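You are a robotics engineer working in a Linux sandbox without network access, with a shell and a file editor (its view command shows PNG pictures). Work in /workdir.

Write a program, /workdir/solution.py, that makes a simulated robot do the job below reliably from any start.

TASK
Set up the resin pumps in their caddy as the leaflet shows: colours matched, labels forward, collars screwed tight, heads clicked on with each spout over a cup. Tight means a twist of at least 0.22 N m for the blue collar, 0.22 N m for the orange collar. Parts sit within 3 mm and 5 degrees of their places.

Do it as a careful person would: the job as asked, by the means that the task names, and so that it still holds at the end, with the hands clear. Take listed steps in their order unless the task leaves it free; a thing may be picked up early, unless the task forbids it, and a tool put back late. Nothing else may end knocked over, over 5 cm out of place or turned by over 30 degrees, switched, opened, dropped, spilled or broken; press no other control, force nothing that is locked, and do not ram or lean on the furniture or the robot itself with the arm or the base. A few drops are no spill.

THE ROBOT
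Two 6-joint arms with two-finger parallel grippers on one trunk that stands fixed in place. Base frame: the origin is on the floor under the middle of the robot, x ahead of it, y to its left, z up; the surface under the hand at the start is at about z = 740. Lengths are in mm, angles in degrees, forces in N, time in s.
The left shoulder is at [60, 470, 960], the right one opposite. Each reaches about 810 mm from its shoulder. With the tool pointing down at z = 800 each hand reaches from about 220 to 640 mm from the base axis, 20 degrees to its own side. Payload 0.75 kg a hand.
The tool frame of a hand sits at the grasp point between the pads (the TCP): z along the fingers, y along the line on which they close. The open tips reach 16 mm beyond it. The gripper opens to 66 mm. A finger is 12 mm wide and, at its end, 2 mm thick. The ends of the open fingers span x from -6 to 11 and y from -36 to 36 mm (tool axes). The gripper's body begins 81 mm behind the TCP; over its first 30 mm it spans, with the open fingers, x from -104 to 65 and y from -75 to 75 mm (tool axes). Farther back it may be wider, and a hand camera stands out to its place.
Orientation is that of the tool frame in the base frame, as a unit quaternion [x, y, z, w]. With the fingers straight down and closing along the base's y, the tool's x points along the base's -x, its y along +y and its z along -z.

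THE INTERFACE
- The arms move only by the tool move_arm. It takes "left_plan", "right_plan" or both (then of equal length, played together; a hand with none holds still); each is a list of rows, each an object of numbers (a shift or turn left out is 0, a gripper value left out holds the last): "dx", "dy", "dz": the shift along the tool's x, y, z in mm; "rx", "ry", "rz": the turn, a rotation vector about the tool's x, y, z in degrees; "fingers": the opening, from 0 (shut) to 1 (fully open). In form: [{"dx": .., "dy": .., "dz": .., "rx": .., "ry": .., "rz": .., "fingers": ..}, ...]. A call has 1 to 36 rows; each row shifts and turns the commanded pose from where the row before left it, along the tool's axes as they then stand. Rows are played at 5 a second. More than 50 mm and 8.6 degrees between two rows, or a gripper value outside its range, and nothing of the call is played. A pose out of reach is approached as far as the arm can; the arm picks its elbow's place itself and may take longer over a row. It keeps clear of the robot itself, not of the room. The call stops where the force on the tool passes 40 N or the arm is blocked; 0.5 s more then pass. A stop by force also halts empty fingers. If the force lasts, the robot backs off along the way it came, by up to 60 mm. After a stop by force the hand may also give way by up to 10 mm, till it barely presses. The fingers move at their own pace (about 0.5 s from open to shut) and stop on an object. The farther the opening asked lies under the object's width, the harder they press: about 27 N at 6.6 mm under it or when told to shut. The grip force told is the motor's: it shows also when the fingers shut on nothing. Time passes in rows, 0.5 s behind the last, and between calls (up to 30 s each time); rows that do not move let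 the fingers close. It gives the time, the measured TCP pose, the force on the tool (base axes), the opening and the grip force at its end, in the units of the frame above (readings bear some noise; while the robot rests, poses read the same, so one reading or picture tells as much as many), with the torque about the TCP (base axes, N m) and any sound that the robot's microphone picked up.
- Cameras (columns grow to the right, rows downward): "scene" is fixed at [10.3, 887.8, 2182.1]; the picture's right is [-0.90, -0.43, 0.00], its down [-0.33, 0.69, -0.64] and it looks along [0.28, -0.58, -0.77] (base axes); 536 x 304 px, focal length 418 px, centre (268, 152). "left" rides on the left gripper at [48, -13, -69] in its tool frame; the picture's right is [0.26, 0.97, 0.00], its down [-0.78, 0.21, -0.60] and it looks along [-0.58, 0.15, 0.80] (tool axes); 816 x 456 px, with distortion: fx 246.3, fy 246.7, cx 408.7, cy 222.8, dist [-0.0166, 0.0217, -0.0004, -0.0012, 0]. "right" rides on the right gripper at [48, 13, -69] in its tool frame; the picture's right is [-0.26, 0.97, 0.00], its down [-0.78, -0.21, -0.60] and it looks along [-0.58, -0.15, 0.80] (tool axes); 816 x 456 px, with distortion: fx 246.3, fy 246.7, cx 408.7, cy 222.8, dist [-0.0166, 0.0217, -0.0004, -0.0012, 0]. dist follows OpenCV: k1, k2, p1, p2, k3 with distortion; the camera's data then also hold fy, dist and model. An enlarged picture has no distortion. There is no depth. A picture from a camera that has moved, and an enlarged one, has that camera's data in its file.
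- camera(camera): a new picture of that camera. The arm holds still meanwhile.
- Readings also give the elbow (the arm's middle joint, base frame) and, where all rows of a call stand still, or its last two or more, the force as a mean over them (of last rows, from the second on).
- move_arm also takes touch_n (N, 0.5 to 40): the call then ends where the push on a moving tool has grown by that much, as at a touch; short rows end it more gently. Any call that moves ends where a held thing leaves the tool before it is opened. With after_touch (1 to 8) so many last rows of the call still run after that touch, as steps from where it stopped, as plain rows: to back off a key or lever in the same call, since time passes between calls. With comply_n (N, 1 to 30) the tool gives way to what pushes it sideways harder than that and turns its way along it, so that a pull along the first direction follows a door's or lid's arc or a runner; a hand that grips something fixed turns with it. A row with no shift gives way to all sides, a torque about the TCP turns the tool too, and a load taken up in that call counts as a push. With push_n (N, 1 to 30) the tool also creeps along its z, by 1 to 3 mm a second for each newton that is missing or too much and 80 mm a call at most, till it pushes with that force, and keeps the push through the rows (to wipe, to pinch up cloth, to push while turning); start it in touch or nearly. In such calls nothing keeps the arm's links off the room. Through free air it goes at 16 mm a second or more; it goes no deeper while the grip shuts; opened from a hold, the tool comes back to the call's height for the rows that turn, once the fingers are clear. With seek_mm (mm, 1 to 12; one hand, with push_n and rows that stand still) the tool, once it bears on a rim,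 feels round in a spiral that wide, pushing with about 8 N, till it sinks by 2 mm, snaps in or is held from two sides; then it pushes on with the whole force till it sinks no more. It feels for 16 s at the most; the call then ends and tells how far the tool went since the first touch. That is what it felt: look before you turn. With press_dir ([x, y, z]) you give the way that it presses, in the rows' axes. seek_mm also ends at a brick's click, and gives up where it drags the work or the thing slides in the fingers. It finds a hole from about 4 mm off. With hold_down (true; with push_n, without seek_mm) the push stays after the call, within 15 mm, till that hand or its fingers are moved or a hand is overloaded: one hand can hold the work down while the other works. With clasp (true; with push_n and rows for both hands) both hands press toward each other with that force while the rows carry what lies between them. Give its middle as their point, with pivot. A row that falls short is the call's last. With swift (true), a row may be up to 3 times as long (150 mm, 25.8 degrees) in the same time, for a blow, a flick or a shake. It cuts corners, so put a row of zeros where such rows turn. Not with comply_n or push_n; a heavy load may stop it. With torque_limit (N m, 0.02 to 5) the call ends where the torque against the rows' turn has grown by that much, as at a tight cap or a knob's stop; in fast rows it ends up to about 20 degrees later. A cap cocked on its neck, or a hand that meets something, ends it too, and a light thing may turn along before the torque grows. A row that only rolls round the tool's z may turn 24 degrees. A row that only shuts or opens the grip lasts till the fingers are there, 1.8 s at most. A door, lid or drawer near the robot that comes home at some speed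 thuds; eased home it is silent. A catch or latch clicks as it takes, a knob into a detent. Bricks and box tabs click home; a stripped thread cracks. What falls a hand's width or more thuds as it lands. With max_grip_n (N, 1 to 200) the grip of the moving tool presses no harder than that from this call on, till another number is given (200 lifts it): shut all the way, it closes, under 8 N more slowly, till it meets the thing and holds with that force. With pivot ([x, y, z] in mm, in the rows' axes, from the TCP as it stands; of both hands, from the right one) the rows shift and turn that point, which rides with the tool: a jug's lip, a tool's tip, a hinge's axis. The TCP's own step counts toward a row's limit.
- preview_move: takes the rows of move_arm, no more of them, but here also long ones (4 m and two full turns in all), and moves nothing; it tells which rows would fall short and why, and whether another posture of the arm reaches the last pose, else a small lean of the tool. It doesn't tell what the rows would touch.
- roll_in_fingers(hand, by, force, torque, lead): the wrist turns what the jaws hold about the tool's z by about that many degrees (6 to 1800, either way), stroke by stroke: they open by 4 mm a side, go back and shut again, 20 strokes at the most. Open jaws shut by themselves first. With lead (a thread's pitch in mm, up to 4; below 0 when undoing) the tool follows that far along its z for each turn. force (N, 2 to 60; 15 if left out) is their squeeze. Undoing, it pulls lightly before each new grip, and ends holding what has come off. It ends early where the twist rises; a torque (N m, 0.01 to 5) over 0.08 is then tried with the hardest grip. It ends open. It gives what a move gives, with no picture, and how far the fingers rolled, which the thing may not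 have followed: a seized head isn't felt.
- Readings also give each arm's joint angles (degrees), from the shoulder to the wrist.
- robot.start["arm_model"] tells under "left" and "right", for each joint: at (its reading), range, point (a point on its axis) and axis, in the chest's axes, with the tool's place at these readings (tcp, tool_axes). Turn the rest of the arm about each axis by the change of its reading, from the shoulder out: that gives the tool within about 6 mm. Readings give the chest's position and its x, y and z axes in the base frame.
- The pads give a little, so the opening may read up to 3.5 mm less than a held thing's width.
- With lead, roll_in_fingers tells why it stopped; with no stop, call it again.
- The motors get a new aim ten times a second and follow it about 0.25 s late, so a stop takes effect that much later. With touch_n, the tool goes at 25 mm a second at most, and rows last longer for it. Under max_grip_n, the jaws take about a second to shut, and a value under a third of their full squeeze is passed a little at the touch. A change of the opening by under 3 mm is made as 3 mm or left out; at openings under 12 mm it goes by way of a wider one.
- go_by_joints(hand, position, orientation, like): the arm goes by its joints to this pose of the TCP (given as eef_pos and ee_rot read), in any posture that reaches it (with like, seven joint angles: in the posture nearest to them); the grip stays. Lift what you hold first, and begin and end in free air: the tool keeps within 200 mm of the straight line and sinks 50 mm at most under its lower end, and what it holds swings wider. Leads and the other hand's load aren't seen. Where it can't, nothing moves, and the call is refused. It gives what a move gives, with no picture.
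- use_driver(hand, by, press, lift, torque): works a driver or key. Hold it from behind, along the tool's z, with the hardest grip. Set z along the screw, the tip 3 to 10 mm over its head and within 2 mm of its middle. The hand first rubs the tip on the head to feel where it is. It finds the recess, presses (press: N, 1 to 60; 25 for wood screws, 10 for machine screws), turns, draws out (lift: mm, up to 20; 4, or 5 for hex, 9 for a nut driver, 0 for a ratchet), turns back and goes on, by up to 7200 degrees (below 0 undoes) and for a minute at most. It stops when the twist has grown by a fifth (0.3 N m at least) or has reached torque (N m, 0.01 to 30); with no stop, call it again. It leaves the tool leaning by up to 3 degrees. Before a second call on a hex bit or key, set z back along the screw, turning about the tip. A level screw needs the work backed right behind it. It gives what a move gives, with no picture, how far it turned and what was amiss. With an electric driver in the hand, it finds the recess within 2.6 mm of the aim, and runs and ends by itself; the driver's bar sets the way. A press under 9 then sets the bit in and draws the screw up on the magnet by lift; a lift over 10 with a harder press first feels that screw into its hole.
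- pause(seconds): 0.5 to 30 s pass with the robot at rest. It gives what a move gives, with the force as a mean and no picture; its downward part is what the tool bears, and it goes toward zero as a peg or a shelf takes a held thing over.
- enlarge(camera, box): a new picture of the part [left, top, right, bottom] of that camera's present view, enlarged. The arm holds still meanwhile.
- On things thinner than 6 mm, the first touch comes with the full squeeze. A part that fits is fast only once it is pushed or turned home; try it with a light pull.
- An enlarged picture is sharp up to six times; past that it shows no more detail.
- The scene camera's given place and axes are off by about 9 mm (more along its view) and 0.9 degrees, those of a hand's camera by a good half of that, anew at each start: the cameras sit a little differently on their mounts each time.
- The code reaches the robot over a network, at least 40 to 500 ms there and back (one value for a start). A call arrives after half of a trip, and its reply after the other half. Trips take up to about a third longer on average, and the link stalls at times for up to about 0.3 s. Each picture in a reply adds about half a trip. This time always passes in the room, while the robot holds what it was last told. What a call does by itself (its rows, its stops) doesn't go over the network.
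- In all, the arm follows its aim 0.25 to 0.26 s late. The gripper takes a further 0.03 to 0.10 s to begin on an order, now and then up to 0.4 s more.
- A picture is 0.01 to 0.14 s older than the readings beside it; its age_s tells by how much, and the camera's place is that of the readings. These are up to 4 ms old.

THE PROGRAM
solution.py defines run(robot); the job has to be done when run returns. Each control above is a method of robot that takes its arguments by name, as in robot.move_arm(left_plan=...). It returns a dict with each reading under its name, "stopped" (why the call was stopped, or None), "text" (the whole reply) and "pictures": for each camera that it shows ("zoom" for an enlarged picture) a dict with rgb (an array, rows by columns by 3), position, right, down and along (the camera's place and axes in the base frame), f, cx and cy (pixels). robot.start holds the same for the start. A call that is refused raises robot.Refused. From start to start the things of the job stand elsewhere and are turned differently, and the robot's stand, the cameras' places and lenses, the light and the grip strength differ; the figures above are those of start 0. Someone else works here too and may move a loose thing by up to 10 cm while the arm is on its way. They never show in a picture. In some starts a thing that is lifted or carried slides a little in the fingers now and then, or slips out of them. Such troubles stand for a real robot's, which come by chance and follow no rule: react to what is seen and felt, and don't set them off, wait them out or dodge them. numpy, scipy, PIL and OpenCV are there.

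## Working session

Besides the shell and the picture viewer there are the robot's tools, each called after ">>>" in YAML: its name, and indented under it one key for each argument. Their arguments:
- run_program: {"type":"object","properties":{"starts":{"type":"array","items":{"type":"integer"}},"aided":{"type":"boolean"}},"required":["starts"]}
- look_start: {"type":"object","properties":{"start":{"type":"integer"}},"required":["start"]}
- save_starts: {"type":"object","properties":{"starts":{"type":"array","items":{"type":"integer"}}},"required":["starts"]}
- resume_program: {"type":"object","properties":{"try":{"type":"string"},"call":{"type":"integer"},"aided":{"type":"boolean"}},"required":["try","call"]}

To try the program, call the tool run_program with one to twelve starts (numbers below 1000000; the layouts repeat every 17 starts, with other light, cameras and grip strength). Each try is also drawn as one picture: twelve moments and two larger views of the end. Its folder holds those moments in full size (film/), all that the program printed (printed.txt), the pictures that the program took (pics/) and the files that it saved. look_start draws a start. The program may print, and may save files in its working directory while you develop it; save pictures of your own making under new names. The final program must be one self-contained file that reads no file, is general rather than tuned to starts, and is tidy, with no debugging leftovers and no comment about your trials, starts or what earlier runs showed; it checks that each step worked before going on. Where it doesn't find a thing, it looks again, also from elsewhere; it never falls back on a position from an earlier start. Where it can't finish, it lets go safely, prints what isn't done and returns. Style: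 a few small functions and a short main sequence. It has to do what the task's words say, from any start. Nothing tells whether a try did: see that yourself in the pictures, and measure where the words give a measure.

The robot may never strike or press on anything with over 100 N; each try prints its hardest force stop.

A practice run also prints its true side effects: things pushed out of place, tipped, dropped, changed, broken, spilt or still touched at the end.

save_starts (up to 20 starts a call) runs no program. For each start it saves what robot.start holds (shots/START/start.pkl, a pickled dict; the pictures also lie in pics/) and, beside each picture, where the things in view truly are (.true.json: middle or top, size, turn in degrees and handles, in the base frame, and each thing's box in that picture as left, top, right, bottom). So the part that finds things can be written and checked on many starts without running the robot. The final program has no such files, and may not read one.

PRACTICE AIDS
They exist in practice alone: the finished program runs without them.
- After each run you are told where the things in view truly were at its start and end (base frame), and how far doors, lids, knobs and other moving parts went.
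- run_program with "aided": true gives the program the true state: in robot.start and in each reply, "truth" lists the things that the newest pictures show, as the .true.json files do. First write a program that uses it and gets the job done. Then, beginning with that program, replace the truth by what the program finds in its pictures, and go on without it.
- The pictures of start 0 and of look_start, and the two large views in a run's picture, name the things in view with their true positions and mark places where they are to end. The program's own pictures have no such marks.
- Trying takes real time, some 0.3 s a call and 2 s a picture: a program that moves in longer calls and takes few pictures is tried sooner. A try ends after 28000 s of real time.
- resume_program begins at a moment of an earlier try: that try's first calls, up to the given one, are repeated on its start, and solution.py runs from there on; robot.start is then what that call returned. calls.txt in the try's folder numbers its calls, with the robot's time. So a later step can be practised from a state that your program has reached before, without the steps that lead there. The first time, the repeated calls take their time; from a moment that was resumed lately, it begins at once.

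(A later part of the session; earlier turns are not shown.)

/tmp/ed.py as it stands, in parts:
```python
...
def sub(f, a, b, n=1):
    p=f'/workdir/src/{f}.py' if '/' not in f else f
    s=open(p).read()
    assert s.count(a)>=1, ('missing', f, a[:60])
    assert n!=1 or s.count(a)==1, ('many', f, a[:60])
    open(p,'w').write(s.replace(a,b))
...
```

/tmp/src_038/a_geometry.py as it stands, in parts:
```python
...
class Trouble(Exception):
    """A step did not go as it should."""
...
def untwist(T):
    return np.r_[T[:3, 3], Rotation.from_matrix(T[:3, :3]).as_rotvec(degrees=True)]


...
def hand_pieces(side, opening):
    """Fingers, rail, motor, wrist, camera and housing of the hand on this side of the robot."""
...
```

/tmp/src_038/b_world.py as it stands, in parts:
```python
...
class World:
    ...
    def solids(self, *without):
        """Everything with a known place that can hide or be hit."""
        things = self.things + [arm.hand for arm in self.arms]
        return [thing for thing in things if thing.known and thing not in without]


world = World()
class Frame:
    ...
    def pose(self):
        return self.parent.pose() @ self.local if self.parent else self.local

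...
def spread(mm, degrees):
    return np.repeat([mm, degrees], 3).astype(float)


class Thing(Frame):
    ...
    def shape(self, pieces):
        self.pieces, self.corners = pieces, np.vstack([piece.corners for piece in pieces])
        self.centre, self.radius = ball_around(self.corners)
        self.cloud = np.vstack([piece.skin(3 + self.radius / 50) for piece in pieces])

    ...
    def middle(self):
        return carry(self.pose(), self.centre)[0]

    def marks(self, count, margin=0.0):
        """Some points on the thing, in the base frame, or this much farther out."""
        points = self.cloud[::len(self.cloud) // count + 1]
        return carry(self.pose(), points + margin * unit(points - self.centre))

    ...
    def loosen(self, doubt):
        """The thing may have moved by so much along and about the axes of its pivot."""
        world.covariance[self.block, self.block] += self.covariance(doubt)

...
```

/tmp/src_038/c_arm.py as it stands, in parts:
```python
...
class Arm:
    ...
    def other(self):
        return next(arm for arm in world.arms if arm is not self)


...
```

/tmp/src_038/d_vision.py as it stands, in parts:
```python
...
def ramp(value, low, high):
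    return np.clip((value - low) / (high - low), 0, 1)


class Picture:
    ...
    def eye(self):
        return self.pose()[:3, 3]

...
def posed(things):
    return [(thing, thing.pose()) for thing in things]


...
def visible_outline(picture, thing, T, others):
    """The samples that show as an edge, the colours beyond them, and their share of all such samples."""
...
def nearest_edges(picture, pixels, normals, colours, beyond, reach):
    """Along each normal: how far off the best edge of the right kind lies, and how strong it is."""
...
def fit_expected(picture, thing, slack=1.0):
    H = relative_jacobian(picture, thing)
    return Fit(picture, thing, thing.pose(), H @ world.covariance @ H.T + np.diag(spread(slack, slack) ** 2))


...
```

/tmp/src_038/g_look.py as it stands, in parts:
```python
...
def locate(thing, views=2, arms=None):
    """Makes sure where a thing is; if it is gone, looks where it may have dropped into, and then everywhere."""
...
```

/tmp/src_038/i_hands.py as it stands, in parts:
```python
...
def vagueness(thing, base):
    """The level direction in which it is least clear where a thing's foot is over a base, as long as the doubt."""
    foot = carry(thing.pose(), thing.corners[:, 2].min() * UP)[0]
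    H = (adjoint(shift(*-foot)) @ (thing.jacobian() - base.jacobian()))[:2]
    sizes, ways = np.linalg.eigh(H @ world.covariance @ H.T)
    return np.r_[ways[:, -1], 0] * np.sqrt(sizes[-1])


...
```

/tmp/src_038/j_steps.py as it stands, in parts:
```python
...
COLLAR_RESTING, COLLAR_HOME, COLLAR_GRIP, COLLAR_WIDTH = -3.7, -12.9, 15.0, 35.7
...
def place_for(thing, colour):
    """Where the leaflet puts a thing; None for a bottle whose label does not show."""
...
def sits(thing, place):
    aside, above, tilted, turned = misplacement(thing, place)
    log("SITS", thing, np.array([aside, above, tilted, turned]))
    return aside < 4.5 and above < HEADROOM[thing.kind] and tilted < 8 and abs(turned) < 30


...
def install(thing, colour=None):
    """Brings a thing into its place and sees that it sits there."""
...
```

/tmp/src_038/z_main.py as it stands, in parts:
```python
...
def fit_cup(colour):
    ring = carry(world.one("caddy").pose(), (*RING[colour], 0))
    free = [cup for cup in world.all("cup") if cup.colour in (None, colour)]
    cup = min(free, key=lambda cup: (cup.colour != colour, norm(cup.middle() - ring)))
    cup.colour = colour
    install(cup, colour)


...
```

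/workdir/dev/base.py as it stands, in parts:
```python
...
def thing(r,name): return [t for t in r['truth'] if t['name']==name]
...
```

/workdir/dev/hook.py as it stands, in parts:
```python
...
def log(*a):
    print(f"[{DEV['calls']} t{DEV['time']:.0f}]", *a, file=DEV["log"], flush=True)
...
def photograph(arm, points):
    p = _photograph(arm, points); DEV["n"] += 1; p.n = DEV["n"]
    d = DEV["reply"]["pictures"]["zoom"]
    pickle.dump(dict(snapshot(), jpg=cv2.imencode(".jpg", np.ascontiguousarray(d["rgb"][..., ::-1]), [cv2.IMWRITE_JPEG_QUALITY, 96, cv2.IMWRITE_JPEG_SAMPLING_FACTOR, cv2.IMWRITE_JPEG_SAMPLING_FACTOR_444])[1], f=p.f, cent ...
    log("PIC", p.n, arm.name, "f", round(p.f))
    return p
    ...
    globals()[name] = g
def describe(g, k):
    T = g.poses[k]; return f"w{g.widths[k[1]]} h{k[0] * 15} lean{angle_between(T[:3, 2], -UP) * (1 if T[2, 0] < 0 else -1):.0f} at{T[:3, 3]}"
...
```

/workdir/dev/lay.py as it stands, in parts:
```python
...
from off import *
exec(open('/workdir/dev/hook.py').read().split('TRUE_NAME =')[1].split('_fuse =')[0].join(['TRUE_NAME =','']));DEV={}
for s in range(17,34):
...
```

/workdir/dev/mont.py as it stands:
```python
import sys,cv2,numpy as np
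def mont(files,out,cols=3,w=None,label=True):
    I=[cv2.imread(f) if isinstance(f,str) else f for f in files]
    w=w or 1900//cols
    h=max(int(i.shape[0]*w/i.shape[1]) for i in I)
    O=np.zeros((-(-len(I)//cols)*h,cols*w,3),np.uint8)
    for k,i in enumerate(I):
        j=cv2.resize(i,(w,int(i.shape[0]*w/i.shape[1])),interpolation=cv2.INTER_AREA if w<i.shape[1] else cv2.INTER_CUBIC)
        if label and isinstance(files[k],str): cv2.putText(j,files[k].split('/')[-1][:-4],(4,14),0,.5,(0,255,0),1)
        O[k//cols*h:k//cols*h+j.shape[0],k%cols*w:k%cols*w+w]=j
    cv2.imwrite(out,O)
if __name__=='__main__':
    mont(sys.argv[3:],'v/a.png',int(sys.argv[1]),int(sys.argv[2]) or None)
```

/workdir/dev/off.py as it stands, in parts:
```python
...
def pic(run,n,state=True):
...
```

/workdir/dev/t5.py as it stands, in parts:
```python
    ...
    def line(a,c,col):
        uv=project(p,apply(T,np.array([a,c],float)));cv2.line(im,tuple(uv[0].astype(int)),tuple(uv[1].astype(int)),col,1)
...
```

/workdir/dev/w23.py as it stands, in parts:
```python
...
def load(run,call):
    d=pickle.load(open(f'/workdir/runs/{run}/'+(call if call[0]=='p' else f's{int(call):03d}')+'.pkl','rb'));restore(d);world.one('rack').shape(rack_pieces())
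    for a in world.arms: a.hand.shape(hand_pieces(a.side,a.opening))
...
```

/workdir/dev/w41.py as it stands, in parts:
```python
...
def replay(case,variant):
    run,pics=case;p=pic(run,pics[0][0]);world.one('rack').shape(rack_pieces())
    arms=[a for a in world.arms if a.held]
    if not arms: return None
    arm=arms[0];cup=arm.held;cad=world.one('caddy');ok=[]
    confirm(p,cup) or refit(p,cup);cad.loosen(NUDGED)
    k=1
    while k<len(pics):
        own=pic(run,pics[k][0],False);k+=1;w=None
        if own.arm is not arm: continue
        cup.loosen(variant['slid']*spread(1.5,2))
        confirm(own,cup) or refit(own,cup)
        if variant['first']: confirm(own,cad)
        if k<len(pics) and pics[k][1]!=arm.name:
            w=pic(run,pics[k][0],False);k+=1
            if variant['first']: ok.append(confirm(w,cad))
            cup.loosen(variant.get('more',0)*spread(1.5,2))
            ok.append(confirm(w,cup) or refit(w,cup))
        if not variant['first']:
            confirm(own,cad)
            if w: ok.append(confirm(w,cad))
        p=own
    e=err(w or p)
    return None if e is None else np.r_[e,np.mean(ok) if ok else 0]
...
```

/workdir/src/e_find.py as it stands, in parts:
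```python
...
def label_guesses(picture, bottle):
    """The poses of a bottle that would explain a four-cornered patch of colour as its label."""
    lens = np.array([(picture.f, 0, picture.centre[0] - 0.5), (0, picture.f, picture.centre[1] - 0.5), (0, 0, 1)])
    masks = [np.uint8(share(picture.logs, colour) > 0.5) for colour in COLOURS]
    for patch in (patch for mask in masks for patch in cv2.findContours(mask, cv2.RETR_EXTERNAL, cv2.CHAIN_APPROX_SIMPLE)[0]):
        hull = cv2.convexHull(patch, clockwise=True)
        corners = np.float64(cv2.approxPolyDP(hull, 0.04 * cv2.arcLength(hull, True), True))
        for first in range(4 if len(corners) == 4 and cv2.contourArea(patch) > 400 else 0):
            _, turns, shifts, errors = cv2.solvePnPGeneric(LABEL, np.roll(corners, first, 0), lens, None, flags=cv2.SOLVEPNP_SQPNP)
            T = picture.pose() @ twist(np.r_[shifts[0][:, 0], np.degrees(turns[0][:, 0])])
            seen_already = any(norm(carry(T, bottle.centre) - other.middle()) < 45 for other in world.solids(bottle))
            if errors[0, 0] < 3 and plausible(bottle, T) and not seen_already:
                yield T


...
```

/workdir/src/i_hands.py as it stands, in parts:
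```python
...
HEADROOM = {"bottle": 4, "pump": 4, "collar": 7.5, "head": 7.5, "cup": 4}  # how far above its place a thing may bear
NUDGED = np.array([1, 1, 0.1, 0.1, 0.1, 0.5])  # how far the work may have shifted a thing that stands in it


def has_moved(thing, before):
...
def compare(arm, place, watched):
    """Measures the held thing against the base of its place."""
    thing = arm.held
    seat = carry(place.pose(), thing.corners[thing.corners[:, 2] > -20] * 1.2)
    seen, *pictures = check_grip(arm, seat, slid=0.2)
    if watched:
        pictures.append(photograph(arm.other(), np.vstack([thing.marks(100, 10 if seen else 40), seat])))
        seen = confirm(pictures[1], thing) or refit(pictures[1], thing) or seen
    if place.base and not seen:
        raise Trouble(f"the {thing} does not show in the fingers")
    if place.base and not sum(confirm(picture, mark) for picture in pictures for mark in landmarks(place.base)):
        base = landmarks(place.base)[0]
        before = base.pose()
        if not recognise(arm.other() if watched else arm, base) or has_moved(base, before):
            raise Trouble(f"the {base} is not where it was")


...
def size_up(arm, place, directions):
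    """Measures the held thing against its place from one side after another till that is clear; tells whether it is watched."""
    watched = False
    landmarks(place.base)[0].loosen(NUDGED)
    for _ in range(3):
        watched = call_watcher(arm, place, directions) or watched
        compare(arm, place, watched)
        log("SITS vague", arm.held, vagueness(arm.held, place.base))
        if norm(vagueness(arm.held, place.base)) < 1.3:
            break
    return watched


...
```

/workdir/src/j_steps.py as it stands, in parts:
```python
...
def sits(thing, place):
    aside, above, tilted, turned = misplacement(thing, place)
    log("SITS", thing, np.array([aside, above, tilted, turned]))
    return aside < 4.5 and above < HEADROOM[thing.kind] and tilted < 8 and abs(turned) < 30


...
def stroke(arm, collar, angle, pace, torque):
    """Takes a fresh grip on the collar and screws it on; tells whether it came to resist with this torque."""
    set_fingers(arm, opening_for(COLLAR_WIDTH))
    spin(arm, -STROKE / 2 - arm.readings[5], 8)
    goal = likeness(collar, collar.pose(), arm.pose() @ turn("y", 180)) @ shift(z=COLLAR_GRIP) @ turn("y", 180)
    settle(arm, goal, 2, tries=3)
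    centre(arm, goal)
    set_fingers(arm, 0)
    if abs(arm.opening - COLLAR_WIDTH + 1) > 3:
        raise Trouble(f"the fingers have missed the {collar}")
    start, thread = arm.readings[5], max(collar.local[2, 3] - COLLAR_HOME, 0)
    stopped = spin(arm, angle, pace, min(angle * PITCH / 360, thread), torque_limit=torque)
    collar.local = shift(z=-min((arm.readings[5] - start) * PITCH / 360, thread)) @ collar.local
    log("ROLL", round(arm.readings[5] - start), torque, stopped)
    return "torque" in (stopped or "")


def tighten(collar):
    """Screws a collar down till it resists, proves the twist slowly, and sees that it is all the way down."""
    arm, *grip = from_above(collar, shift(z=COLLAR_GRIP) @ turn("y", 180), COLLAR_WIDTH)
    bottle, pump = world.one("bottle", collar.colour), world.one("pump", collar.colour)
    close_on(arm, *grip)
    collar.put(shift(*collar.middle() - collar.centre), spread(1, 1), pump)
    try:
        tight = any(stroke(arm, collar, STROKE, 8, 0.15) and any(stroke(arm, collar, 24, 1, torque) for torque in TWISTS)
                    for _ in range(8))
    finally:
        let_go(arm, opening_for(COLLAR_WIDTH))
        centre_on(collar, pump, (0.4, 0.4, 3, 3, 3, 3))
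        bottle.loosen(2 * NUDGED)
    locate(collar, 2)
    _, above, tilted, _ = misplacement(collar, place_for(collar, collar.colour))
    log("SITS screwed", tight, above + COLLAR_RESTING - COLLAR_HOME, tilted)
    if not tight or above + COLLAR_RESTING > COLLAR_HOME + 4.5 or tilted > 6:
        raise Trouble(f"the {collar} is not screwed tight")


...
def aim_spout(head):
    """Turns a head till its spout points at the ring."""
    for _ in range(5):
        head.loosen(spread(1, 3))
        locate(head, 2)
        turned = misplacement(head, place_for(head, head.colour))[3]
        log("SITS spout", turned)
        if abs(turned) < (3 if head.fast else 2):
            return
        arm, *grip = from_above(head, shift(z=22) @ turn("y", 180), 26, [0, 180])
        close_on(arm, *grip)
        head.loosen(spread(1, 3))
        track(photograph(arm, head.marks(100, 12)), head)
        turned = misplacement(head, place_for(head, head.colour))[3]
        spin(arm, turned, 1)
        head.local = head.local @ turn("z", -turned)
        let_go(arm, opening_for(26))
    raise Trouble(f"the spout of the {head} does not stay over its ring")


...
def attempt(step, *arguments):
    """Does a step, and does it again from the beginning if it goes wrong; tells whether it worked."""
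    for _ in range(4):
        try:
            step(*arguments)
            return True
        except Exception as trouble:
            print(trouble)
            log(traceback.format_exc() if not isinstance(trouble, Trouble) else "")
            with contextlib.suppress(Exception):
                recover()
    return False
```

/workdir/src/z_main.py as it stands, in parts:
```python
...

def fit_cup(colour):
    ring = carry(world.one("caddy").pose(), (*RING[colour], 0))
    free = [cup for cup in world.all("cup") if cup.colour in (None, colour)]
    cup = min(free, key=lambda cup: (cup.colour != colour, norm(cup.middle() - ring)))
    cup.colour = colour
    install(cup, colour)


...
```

```bash
cd /workdir/dev; python3 - <<'E'
import json,glob
for f in glob.glob('/workdir/shots/1/*.true.json')+glob.glob('/workdir/shots/1/pics/*.true.json'):
    d=json.load(open(f)); d=d if isinstance(d,list) else d.get('things',d)
    print([t for t in d if 'cup' in t['name']][:1]);break
E
cat > w42.py <<'E'
from off import *
ims=[]
for run,n in (('038_start56',233),('038_start66',220),('038_start51',219),('038_start63',None)):
    if n is None: continue
    p=pic(run,n);cup=[a.held for a in world.arms if a.held][0];cup.loosen(spread(3,5));f=fit_expected(p,cup,.5)
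    pts,px,nr,col,bey,seen=visible_outline(p,cup,f.T,posed(world.solids(cup)))
    off,st=nearest_edges(p,px,nr,col,bey,4)
    print(run,'q %.2f'%f.quality,(inv(p.arm.pose())@f.T)[:3,3]-cup.local[:3,3],untwist(inv(cup.pose())@f.T)[3:],'dist',norm(cup.middle()-p.eye()),p.f)
    im=cv2.resize(p.im,None,fx=3,fy=3,interpolation=cv2.INTER_CUBIC)
    for u,o,s,v in zip(px[::3],off[::3],st[::3],nr[::3]): cv2.line(im,tuple((3*u).astype(int)),tuple((3*u+v*o*15).astype(int)),(0,255,0) if s>.08 else (0,0,255),1)
    c=(3*px.mean(0)).astype(int);ims.append(im[max(c[1]-450,0):,c[0]-400:c[0]+400][:900])
cv2.imwrite('/workdir/v/a.png',np.hstack([i[:min(j.shape[0] for j in ims)] for i in ims]))
E
python3 w42.py
```

```text
[{'name': 'dosing cup', 'centre': [372.0, 95.0, 756.0], 'size': [38.0, 38.0, 42.0], 'yaw': 79.0, 'tilt': 83, 'foot_top_z': [727.0, 785.0], 'box': [255, 224, 269, 237]}]
038_start56 q 0.87 [-0.  -0.3 -0.3] [ 0.5  1.  -3. ] dist 85.98525886645243 398.4
038_start66 q 0.86 [-0.2 -0.   0.3] [-0.3  0.6  0.7] dist 94.93035629487547 449.6
038_start51 q 0.91 [ 0.7 -0.3 -1.7] [-0.1  1.6 -4. ] dist 107.69621404059033 520.4
```

View /workdir/v/a.png

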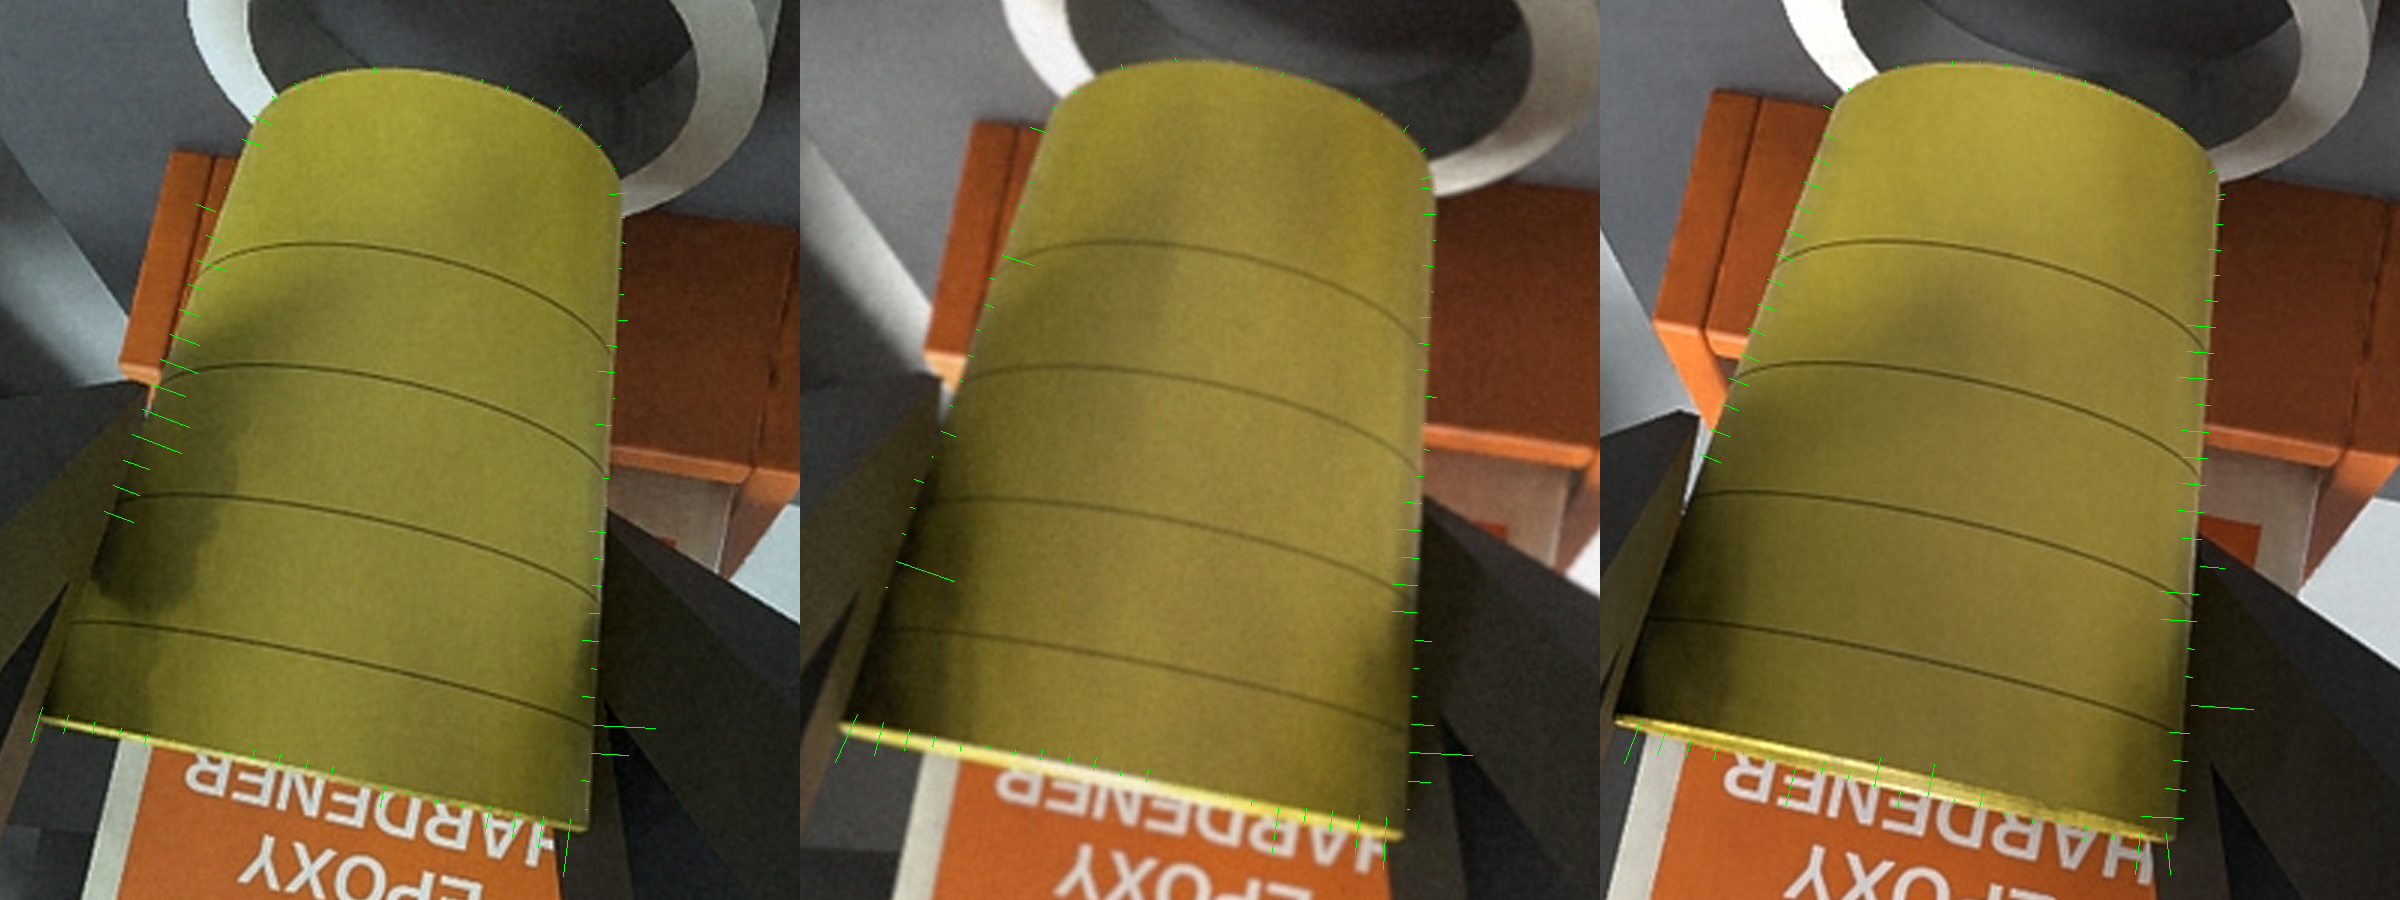

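```bash
cd /workdir; cat src/h_grip.py
```

```text
# ---------------------------------------------------------------- choosing grips

# Where each kind may be pinched: height on its axis, width, step between the headings that suit, and a cost.
GRIP_SITES = {"bottle": [(119, 27.4, 15, 0.0), (80, 56, 90, 1.0), (55, 56, 90, 1.0)],
              "pump": [(9, 14, 15, 0.0), (27, 8, 15, 0.3)],
              "collar": [(10, 35.7, 15, 0.0)],
              "head": [(19, 26, 15, 0.0), (2, 17, 15, 0.5)],
              "cup": [(31, 35, 15, 0.0), (16, 32, 15, 0.5)]}
SQUEEZE = {"caddy": 200, "bottle": 200, "pump": 200, "collar": 200, "head": 200, "cup": 6}
HEADINGS = np.arange(0, 360, 15)
BACK_OFF = 45.0


def opening_for(width):
    return min(width + 20, FULL_OPENING)


def depth_inside(pieces, points):
    """How deep the deepest of the points lies in the pieces; below 0 if all are outside."""
    return max(-(points @ piece.planes[:, :3].T + piece.planes[:, 3]).max(1).min() for piece in pieces)


class Grips:
    """Tool poses in a thing's frame, by heading about its axis and by kind of grip, with widths and costs."""

    def __init__(self, poses, widths, costs=0.0, headings=HEADINGS):
        self.poses = turn("z", headings)[:, None] @ poses
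        self.widths, self.costs = np.array(widths), costs + np.zeros(self.poses.shape[:2])

    def one(self, grip):
        return self.poses[grip], self.widths[grip[1]]


@functools.cache
def grips_on(thing):
    """The grips in which the fingers touch nothing of the thing but the place they pinch."""
    kinds = [(*site, lean, short) for site in GRIP_SITES[thing.kind] for lean in range(-180, 180, 10) for short in (0, 5, 10)]
    height, width, step, cost, lean, short = np.transpose(kinds)
    grips = Grips(shift(z=height) @ turn("y", 180 + lean) @ shift(z=-short), width, cost + (short / 10) ** 2)
    hands = {width: hand_pieces(1, width + 5) + hand_pieces(-1, width + 5)[4:5] for width in set(width)}
    period = (SYMMETRY[thing.kind] or 15) // 15
    for heading, kind in itertools.product(range(period), range(len(kinds))):
        if HEADINGS[heading] % step[kind] or depth_inside(hands[width[kind]], carry(inv(grips.poses[heading, kind]), thing.cloud)) > -1.6:
            grips.costs[heading::period, kind] = np.inf
    return grips


class Options:
    """What it costs one arm to take a thing at pose T, or to leave it there, with each of the grips."""

    def __init__(self, arm, thing, T, rise, grips=None, padding=PADDING):
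        self.arm, self.grips = arm, grips or grips_on(thing)
        self.room = Room(arm, thing, arm.other().hand, padding=padding)
        self.costs, self.checked = self.grips.costs.copy(), set()
        self.q, usable = np.zeros((3, *self.costs.shape, 6)), np.isfinite(self.costs)
        tool = T @ self.grips.poses[usable]
        self.q[:, usable], cost = postures(arm, tool @ shift(z=-BACK_OFF), tool, shift(z=rise) @ tool)
        self.costs[usable] += cost
        self.dangles = dangles(thing, self.grips.poses[0])
        if thing.kind == "bottle":
            self.costs[usable] += 6 * ramp(norm((tool[:, :3, 3] - carry(T, BOTTLE_WEIGHT))[:, :2], axis=1), 15, 55)

    def check(self, grip):
        """Adds to a grip's cost for want of clearance; tells whether that was done before."""
        if grip in self.checked:
            return True
        self.checked.add(grip)
        back, at, up = self.q[:, grip[0], grip[1]]
        opening = opening_for(self.grips.widths[grip[1]])
        gap = self.room.clearance(at, opening, limit=16)
        if gap > 4:
            gap = min(gap, self.room.clearance(np.array([back, (back + at) / 2, (at + up) / 2, up]), opening, limit=16).min())
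        self.costs[grip] += 3 * ramp(gap, 16, 4) ** 2 if gap > 4 else np.inf
        return False

    def ranked(self):
        """The usable grips, the cheapest first."""
        given = np.zeros(self.costs.shape)
        while np.isfinite((self.costs + given).min()):
            grip = np.unravel_index((self.costs + given).argmin(), given.shape)
            if self.check(grip):
                given[grip] = np.inf
                yield grip


def detour(options, a, b):
    """What it costs to carry the thing between postures: more if the wrist bends over, or if a bottle would swing."""
    a, b = np.broadcast_arrays(a, b)
    cost = np.nan_to_num(ramp(travel(a, b), 90, 270) + 2.5 * (a[..., 4] * b[..., 4] < 0))
    risky = options.dangles & (np.abs(a[..., 4] * b[..., 4]) > 0)
    if risky.any():
        between = np.linspace(a[risky], b[risky], 5)[1:-1]
        axes = np.broadcast_to(options.grips.poses[..., 2, :3], a[..., :3].shape)[risky]
        cost[risky] += 4 * ~np.all(np.abs(levelled(options.arm, between, axes) - between) < 60, axis=(0, 2))
    return cost


def best_pair(take, leave, extra):
    """The cheapest grip for both taking and leaving a thing, given the extra cost of each heading it may end in."""
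    turns = np.flatnonzero(np.isfinite(extra))
    ahead = (turns[:, None] + np.arange(len(HEADINGS))) % len(HEADINGS)
    extra = extra[turns, None, None] + detour(take, take.q[2], leave.q[2][ahead])
    while len(turns):
        totals = take.costs + leave.costs[ahead] + extra
        index, heading, kind = np.unravel_index(totals.argmin(), totals.shape)
        if not np.isfinite(totals.min()):
            break
        if take.check((heading, kind)) and leave.check((ahead[index, heading], kind)):
            return totals.min(), (heading, kind)
    return np.inf, None


@functools.cache
def swept_hand(side, width):
    """The pieces of a hand as it closes on this width, and points on them."""
    pairs = zip(hand_pieces(side, width), hand_pieces(side, opening_for(width)))
    pieces = [Piece(np.vstack([shut.corners, wide.corners]), shut.colour) for shut, wide in pairs]
    return pieces, np.vstack([piece.skin(4 if piece.colour == "finger" else 16) for piece in pieces])


def hand_gap(giver, first, second):
    """How far apart two hands stay that hold one thing; each grip is a pose and a width."""
    pieces, points = swept_hand(giver.side, first[1])[0], swept_hand(-giver.side, second[1])[1]
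    points = carry(inv(first[0]) @ second[0], points)
    fingers = [piece for piece in pieces if piece.colour == "finger"]
    return min(-depth_inside(fingers, points), -depth_inside([p for p in pieces if p not in fingers], points) - 6)


def best_handover(take, leave, extra):
    """The cheapest pair of grips for one hand to take a thing and the other to leave it: cost and both grips."""
    firsts, ends = list(itertools.islice(take.ranked(), 250)), list(itertools.islice(leave.ranked(), 250))
    seconds = {}
    for (heading, kind), turned in itertools.product(ends, np.flatnonzero(np.isfinite(extra))):
        grip = ((heading - turned) % len(HEADINGS), kind)
        seconds[grip] = min(seconds.get(grip, np.inf), leave.costs[heading, kind] + extra[turned])
    best = (np.inf, None, None)
    if firsts and seconds:
        ways = take.grips.poses[tuple(np.transpose(firsts))][:, :3, 2], leave.grips.poses[tuple(np.transpose(list(seconds)))][:, :3, 2]
        facing = angle_between(ways[0][:, None], ways[1])
        costs = np.add.outer([take.costs[grip] for grip in firsts], list(seconds.values())) + 6 * ramp(facing, 130, 60) ** 2
        for i, j in zip(*np.unravel_index(np.argsort(costs, axis=None)[:4000], costs.shape)):
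            if costs[i, j] >= best[0]:
                break
            first, second = firsts[i], list(seconds)[j]
            gap = hand_gap(take.arm, take.grips.one(first), leave.grips.one(second))
            if gap > 3 and costs[i, j] + 2 * ramp(gap, 9, 3) < best[0]:
                best = (costs[i, j] + 2 * ramp(gap, 9, 3), first, second)
    return best


# ---------------------------------------------------------------- planning a transfer

REST_SPOTS = [(245, 55), (250, 120), (330, 70), (490, -90), (260, -220), (260, 220), (270, -320), (520, -160)]
LIFT = {"bottle": 45, "pump": 135, "collar": 40, "head": 40, "cup": 30}
PUMP_HEIGHTS = (140, 128, 106, 26)


class Place:
    """Where a thing is to go: a pose on a base (None for the table), and the extra cost of each heading.

    The heights are those above it at which to stop and look; below the last but 10 mm, the fit gets tight.
    """

    def __init__(self, thing, base, local, heights, extra=None):
        self.thing, self.base, self.local, self.heights, self.extra = thing, base, local, heights, extra
        if extra is None:
            self.extra = np.where((HEADINGS == 0) | (SYMMETRY[thing.kind] == 0), 0, np.inf)

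    def pose(self):
        return self.base.pose() @ self.local if self.base else self.local

    def options(self):
        return [Options(arm, self.thing, self.pose(), self.heights[0]) for arm in world.arms]


def rest_places(thing, goal=None):
    """Free places where the thing can stand, each costed by the way on from there to a goal."""
    if thing.kind == "pump":
        places = [(world.one("rack"), shift(*RACK_HOLE[thing.colour]), PUMP_HEIGHTS)]
    else:
        room, radius = Room(world.arms[0], thing, world.arms[1].hand), norm(thing.corners[:, :2], axis=1).max()
        places = [(None, shift(*spot, TABLE), (30, 10)) for spot in REST_SPOTS
                  if room.tree.query((*spot, TABLE + 10))[0] > radius + 12]
    for where in places:
        place = Place(thing, *where, np.full(len(HEADINGS), 3.0))
        for turned in range(len(HEADINGS) if goal else 0):
            extra = np.roll(goal.extra, turned)
            place.extra[turned] += min(best_pair(*pair, extra)[0] for pair in zip(goal.options, place.options))
        yield place


def plan_transfer(thing, goal, padding):
    """The best first leg towards a place: its cost, the first hand's options and grip, the second hand's grip or None, and its end."""
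    takes = [Options(arm, thing, thing.pose(), LIFT[thing.kind], padding=padding) for arm in world.arms]
    plans = [(np.inf, None, None, None, None)]

    def carrying(place):
        for take, leave in zip(takes, place.options):
            cost, grip = best_pair(take, leave, place.extra)
            plans.append((cost, take, grip, None, place))

    def passing(place):
        for take, leave in zip(takes, place.options[::-1]):
            cost, grip, second = best_handover(take, leave, place.extra)
            plans.append((cost + 6, take, grip, second, place))

    def least():
        return min(plans, key=lambda plan: plan[0])

    if goal:
        carrying(goal)
    if least()[0] > 4.5:
        rests = [place for place in rest_places(thing, goal) if norm(place.pose()[:3, 3] - thing.pose()[:3, 3]) > 30]
        for place in rests:
            carrying(place)
        if least()[0] > 8 and goal:
            passing(goal)
        for place in sorted(rests, key=lambda place: place.extra.min())[:3]:
            if least()[0] > 8 + place.extra.min():
                passing(place)
    return least()


def meeting(giver, thing, grip):
    """The postures in which one hand offers the thing and the other waits short of this grip on it."""
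    turns = np.zeros((1500, 4, 4)) + np.eye(4)
    turns[:, :3, :3] = Rotation.random(len(turns), random_state=0).as_matrix()
    spots = np.random.default_rng(0).uniform((280, -70, 960), (400, 70, 1050), (len(turns), 3))
    poses, taker, back = shift(*spots.T) @ turns, giver.other(), shift(z=-BACK_OFF)
    giving, first = postures(giver, poses @ inv(thing.local), poses @ inv(thing.local) @ back)
    taking, second = postures(taker, poses @ grip @ back, poses @ grip)
    apart = (giver.links(giving[0])[3] - taker.links(taking[1])[3])[:, 1, 3] * giver.side
    cost = first + second + 4 * ramp(apart, 300, 100) + travel(giving[0], giver.joints()) / 100
    if thing.kind == "bottle":
        cost += angle_between(poses[:, :3, 2], UP) / 15
    rooms = Room(giver, taker.hand), Room(taker, giver.hand, thing)
    for k in np.argsort(cost)[:np.isfinite(cost).sum()]:
        if (rooms[0].clearance(giving[:, k], giver.opening, load_points(thing, thing.local)).min() > 25
                and rooms[1].clearance(taking[:, k], FULL_OPENING).min() > 25):
            return giving[0, k], taking[0, k]
    raise Trouble(f"the hands cannot meet over the {thing}")
```

```bash
cd /workdir/dev; sed -i "s/cup.loosen(variant.get('more',0)\*spread(1.5,2))/cup.loosen(np.array(variant.get('more',0))*spread(1.5,2))/" w41.py; export OMP_NUM_THREADS=1 OPENBLAS_NUM_THREADS=1; time python3 w41.py "[dict(slid=.2,first=0,more=1),dict(slid=.2,first=0,more=[1,0,1,0,1,0]),dict(slid=.2,first=1,more=[1,0,1,0,1,0]),dict(slid=.2,first=1,more=[.6,0,1.3,0,1,0])]" | sed 's/np.float64//g'
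```

```text
{'slid': 0.2, 'first': 0, 'more': 1} 54 mean [0.13, 0.04, 0.85, 0.84, 0.89] rms 0.90 worst [('66', (2.3), (0.5)), ('56', (2.0), (0.5)), ('67', (1.5), (0.8)), ('44', (1.3), (0.8)), ('43', (1.3), (1.0)), ('44', (1.3), (1.0))]
{'slid': 0.2, 'first': 0, 'more': [1, 0, 1, 0, 1, 0]} 54 mean [0.14, -0.12, 0.66, 0.69, 0.88] rms 0.87 worst [('66', (2.3), (0.5)), ('56', (2.2), (0.5)), ('67', (1.5), (0.7)), ('51', (1.4), (0.5)), ('58', (1.4), (0.5)), ('43', (1.3), (1.0))]
{'slid': 0.2, 'first': 1, 'more': [1, 0, 1, 0, 1, 0]} 54 mean [0.13, -0.17, 0.69, 0.75, 0.87] rms 0.93 worst [('51', (2.8), (0.0)), ('66', (2.3), (0.5)), ('56', (2.2), (0.5)), ('67', (1.5), (0.8)), ('58', (1.4), (0.5)), ('43', (1.3), (1.0))]
{'slid': 0.2, 'first': 1, 'more': [0.6, 0, 1.3, 0, 1, 0]} 54 mean [0.1, -0.22, 0.54, 0.73, 0.88] rms 0.91 worst [('51', (2.6), (0.0)), ('66', (2.3), (0.5)), ('56', (2.2), (0.5)), ('67', (1.5), (0.8)), ('58', (1.5), (0.5)), ('37', (1.3), (0.5))]
real	2m32.426s
user	4m33.447s
sys	0m1.620s
```

```bash
cd /workdir/dev; cat ed.py; cat > /tmp/e1.py <<'E'
import sys; sys.path.insert(0,'/workdir/dev')
from ed import *
sub('i_hands','''        pictures.append(photograph(arm.other(), np.vstack([thing.marks(100, 10 if seen else 40), seat])))
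''','''        thing.loosen(SHEEN * (thing.kind == "cup"))
        pictures.append(photograph(arm.other(), np.vstack([thing.marks(100, 10 if seen else 40), seat])))
''')
sub('i_hands','''that stands in it
''','''that stands in it
SHEEN = np.array([1.5, 0, 1.5, 0, 2, 0])  # how far a cup's glossy sides mislead the camera of the hand that holds it
''')
sub('i_hands','''        log("SITS vague", arm.held, vagueness(arm.held, place.base))
''','')
sub('h_grip','''    hands = {width: hand_pieces(1, width + 5)''','''    if thing.kind == "cup":  # its tilt doesn't show to a camera that is level with its rim
        eye = (grips.poses @ world.arms[0].mount)[..., 2, 3]
        grips.costs += 1.5 * ramp(np.abs(eye - thing.corners[:, 2].max()), 16, 8)
    hands = {width: hand_pieces(1, width + 5)''')
sub('j_steps','''    log("SITS", thing, np.array([aside, above, tilted, turned]))
''','')
sub('j_steps','''    log("ROLL", round(arm.readings[5] - start), torque, stopped)
''','')
sub('j_steps','''    log("SITS screwed", tight, above + COLLAR_RESTING - COLLAR_HOME, tilted)
''','')
sub('j_steps','''        log("SITS spout", turned)
''','')
sub('j_steps','''            log(traceback.format_exc() if not isinstance(trouble, Trouble) else "")
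''','')
sub('z_main','''def fit_cup(colour):
    ring''','''def fit_cup(colour):
    """Sets the nearest free cup in a ring, and again if it has caught on the rim and leans."""
    ring''')
sub('z_main','''    install(cup, colour)
''','''    for _ in range(3):
        install(cup, colour)
        cup.loosen(spread(2, 10))
        locate(cup, 2)
        if sits(cup, place_for(cup, colour)):
            return
    raise Trouble(f"the {cup} does not stand upright in its ring")
''')
E
python3 /tmp/e1.py; cd ..; python3 - <<'E'
s=open('/workdir/dev/hook.py').read()
s=s.replace('''def describe(g, k):''','''_misplacement, _spin, _vague, _recover = misplacement, spin, size_up, recover
def misplacement(thing, place):
    r = _misplacement(thing, place); log("SITS", thing, np.array(r)); return r
def spin(arm, angle, pace, sink=0.0, **k):
    a = arm.readings[5]; r = _spin(arm, angle, pace, sink, **k)
    if k: log("ROLL", round(arm.readings[5] - a), k["torque_limit"], r)
    return r
def size_up(arm, place, directions):
    r = _vague(arm, place, directions); log("SITS vague", arm.held, vagueness(arm.held, place.base)); return r
def recover():
    if not isinstance(sys.exc_info()[1], Trouble): log("\\n" + traceback.format_exc())
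    return _recover()
def describe(g, k):''').replace('''_misplacement, _spin''','''_misplacement, _spin''')
open('/workdir/dev/hook.py','w').write(s)
E
grep -n "log(\|traceback" src/*.py; head -40 src/a_geometry.py; ./build.sh dev
```

```text
import sys
def sub(f, a, b, n=1):
    p=f'/workdir/src/{f}.py' if '/' not in f else f
    s=open(p).read()
    assert s.count(a)>=1, ('missing', f, a[:60])
    assert n!=1 or s.count(a)==1, ('many', f, a[:60])
    open(p,'w').write(s.replace(a,b))
def between(f, a, b, new):
    """replace from start of a up to (not including) b; b=None: to the end"""
    p=f'/workdir/src/{f}.py'; s=open(p).read(); i=s.index(a); j=s.index(b,i+1) if b else len(s)
    open(p,'w').write(s[:i]+new+s[j:])
src/d_vision.py:74:    return np.log(cv2.GaussianBlur(rgb.astype(np.float32), (0, 0), 0.8) + 10)
"""Sets up two resin pumps in their caddy: bottles, pumps, collars, heads and cups.

The hand cameras fit solid models to their pictures. One Kalman filter holds the
poses of all things together with the errors of both arms. Grips and paths are
chosen by reach and clearance, and every step is looked at before the next begins.
Lengths are in mm, angles in degrees, forces in N.
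"""
import contextlib
import functools
import itertools
import re

import cv2
import numpy as np
from numpy.linalg import inv, norm
from scipy.spatial import ConvexHull, cKDTree
from scipy.spatial.transform import Rotation

TABLE = 740.0
STAND_FRONT, STAND_TOP, MAST_X, MAST_RADIUS = 180.0, 835.0, -180.0, 110.0
WORK_AREA = ((180, -640), (760, 520))
COLOURS = ("blue", "orange")
UP = np.array([0.0, 0.0, 1.0])


class Trouble(Exception):
    """A step did not go as it should."""


# ---------------------------------------------------------------- rigid motions

def shift(x=0.0, y=0.0, z=0.0):
    """A translation; arrays give a stack of them."""
    offset = np.stack(np.broadcast_arrays(x, y, z), -1)
    T = np.zeros(offset.shape[:-1] + (4, 4)) + np.eye(4)
    T[..., :3, 3] = offset
    return T


def turn(axis, angle):
2552 solution.py
```

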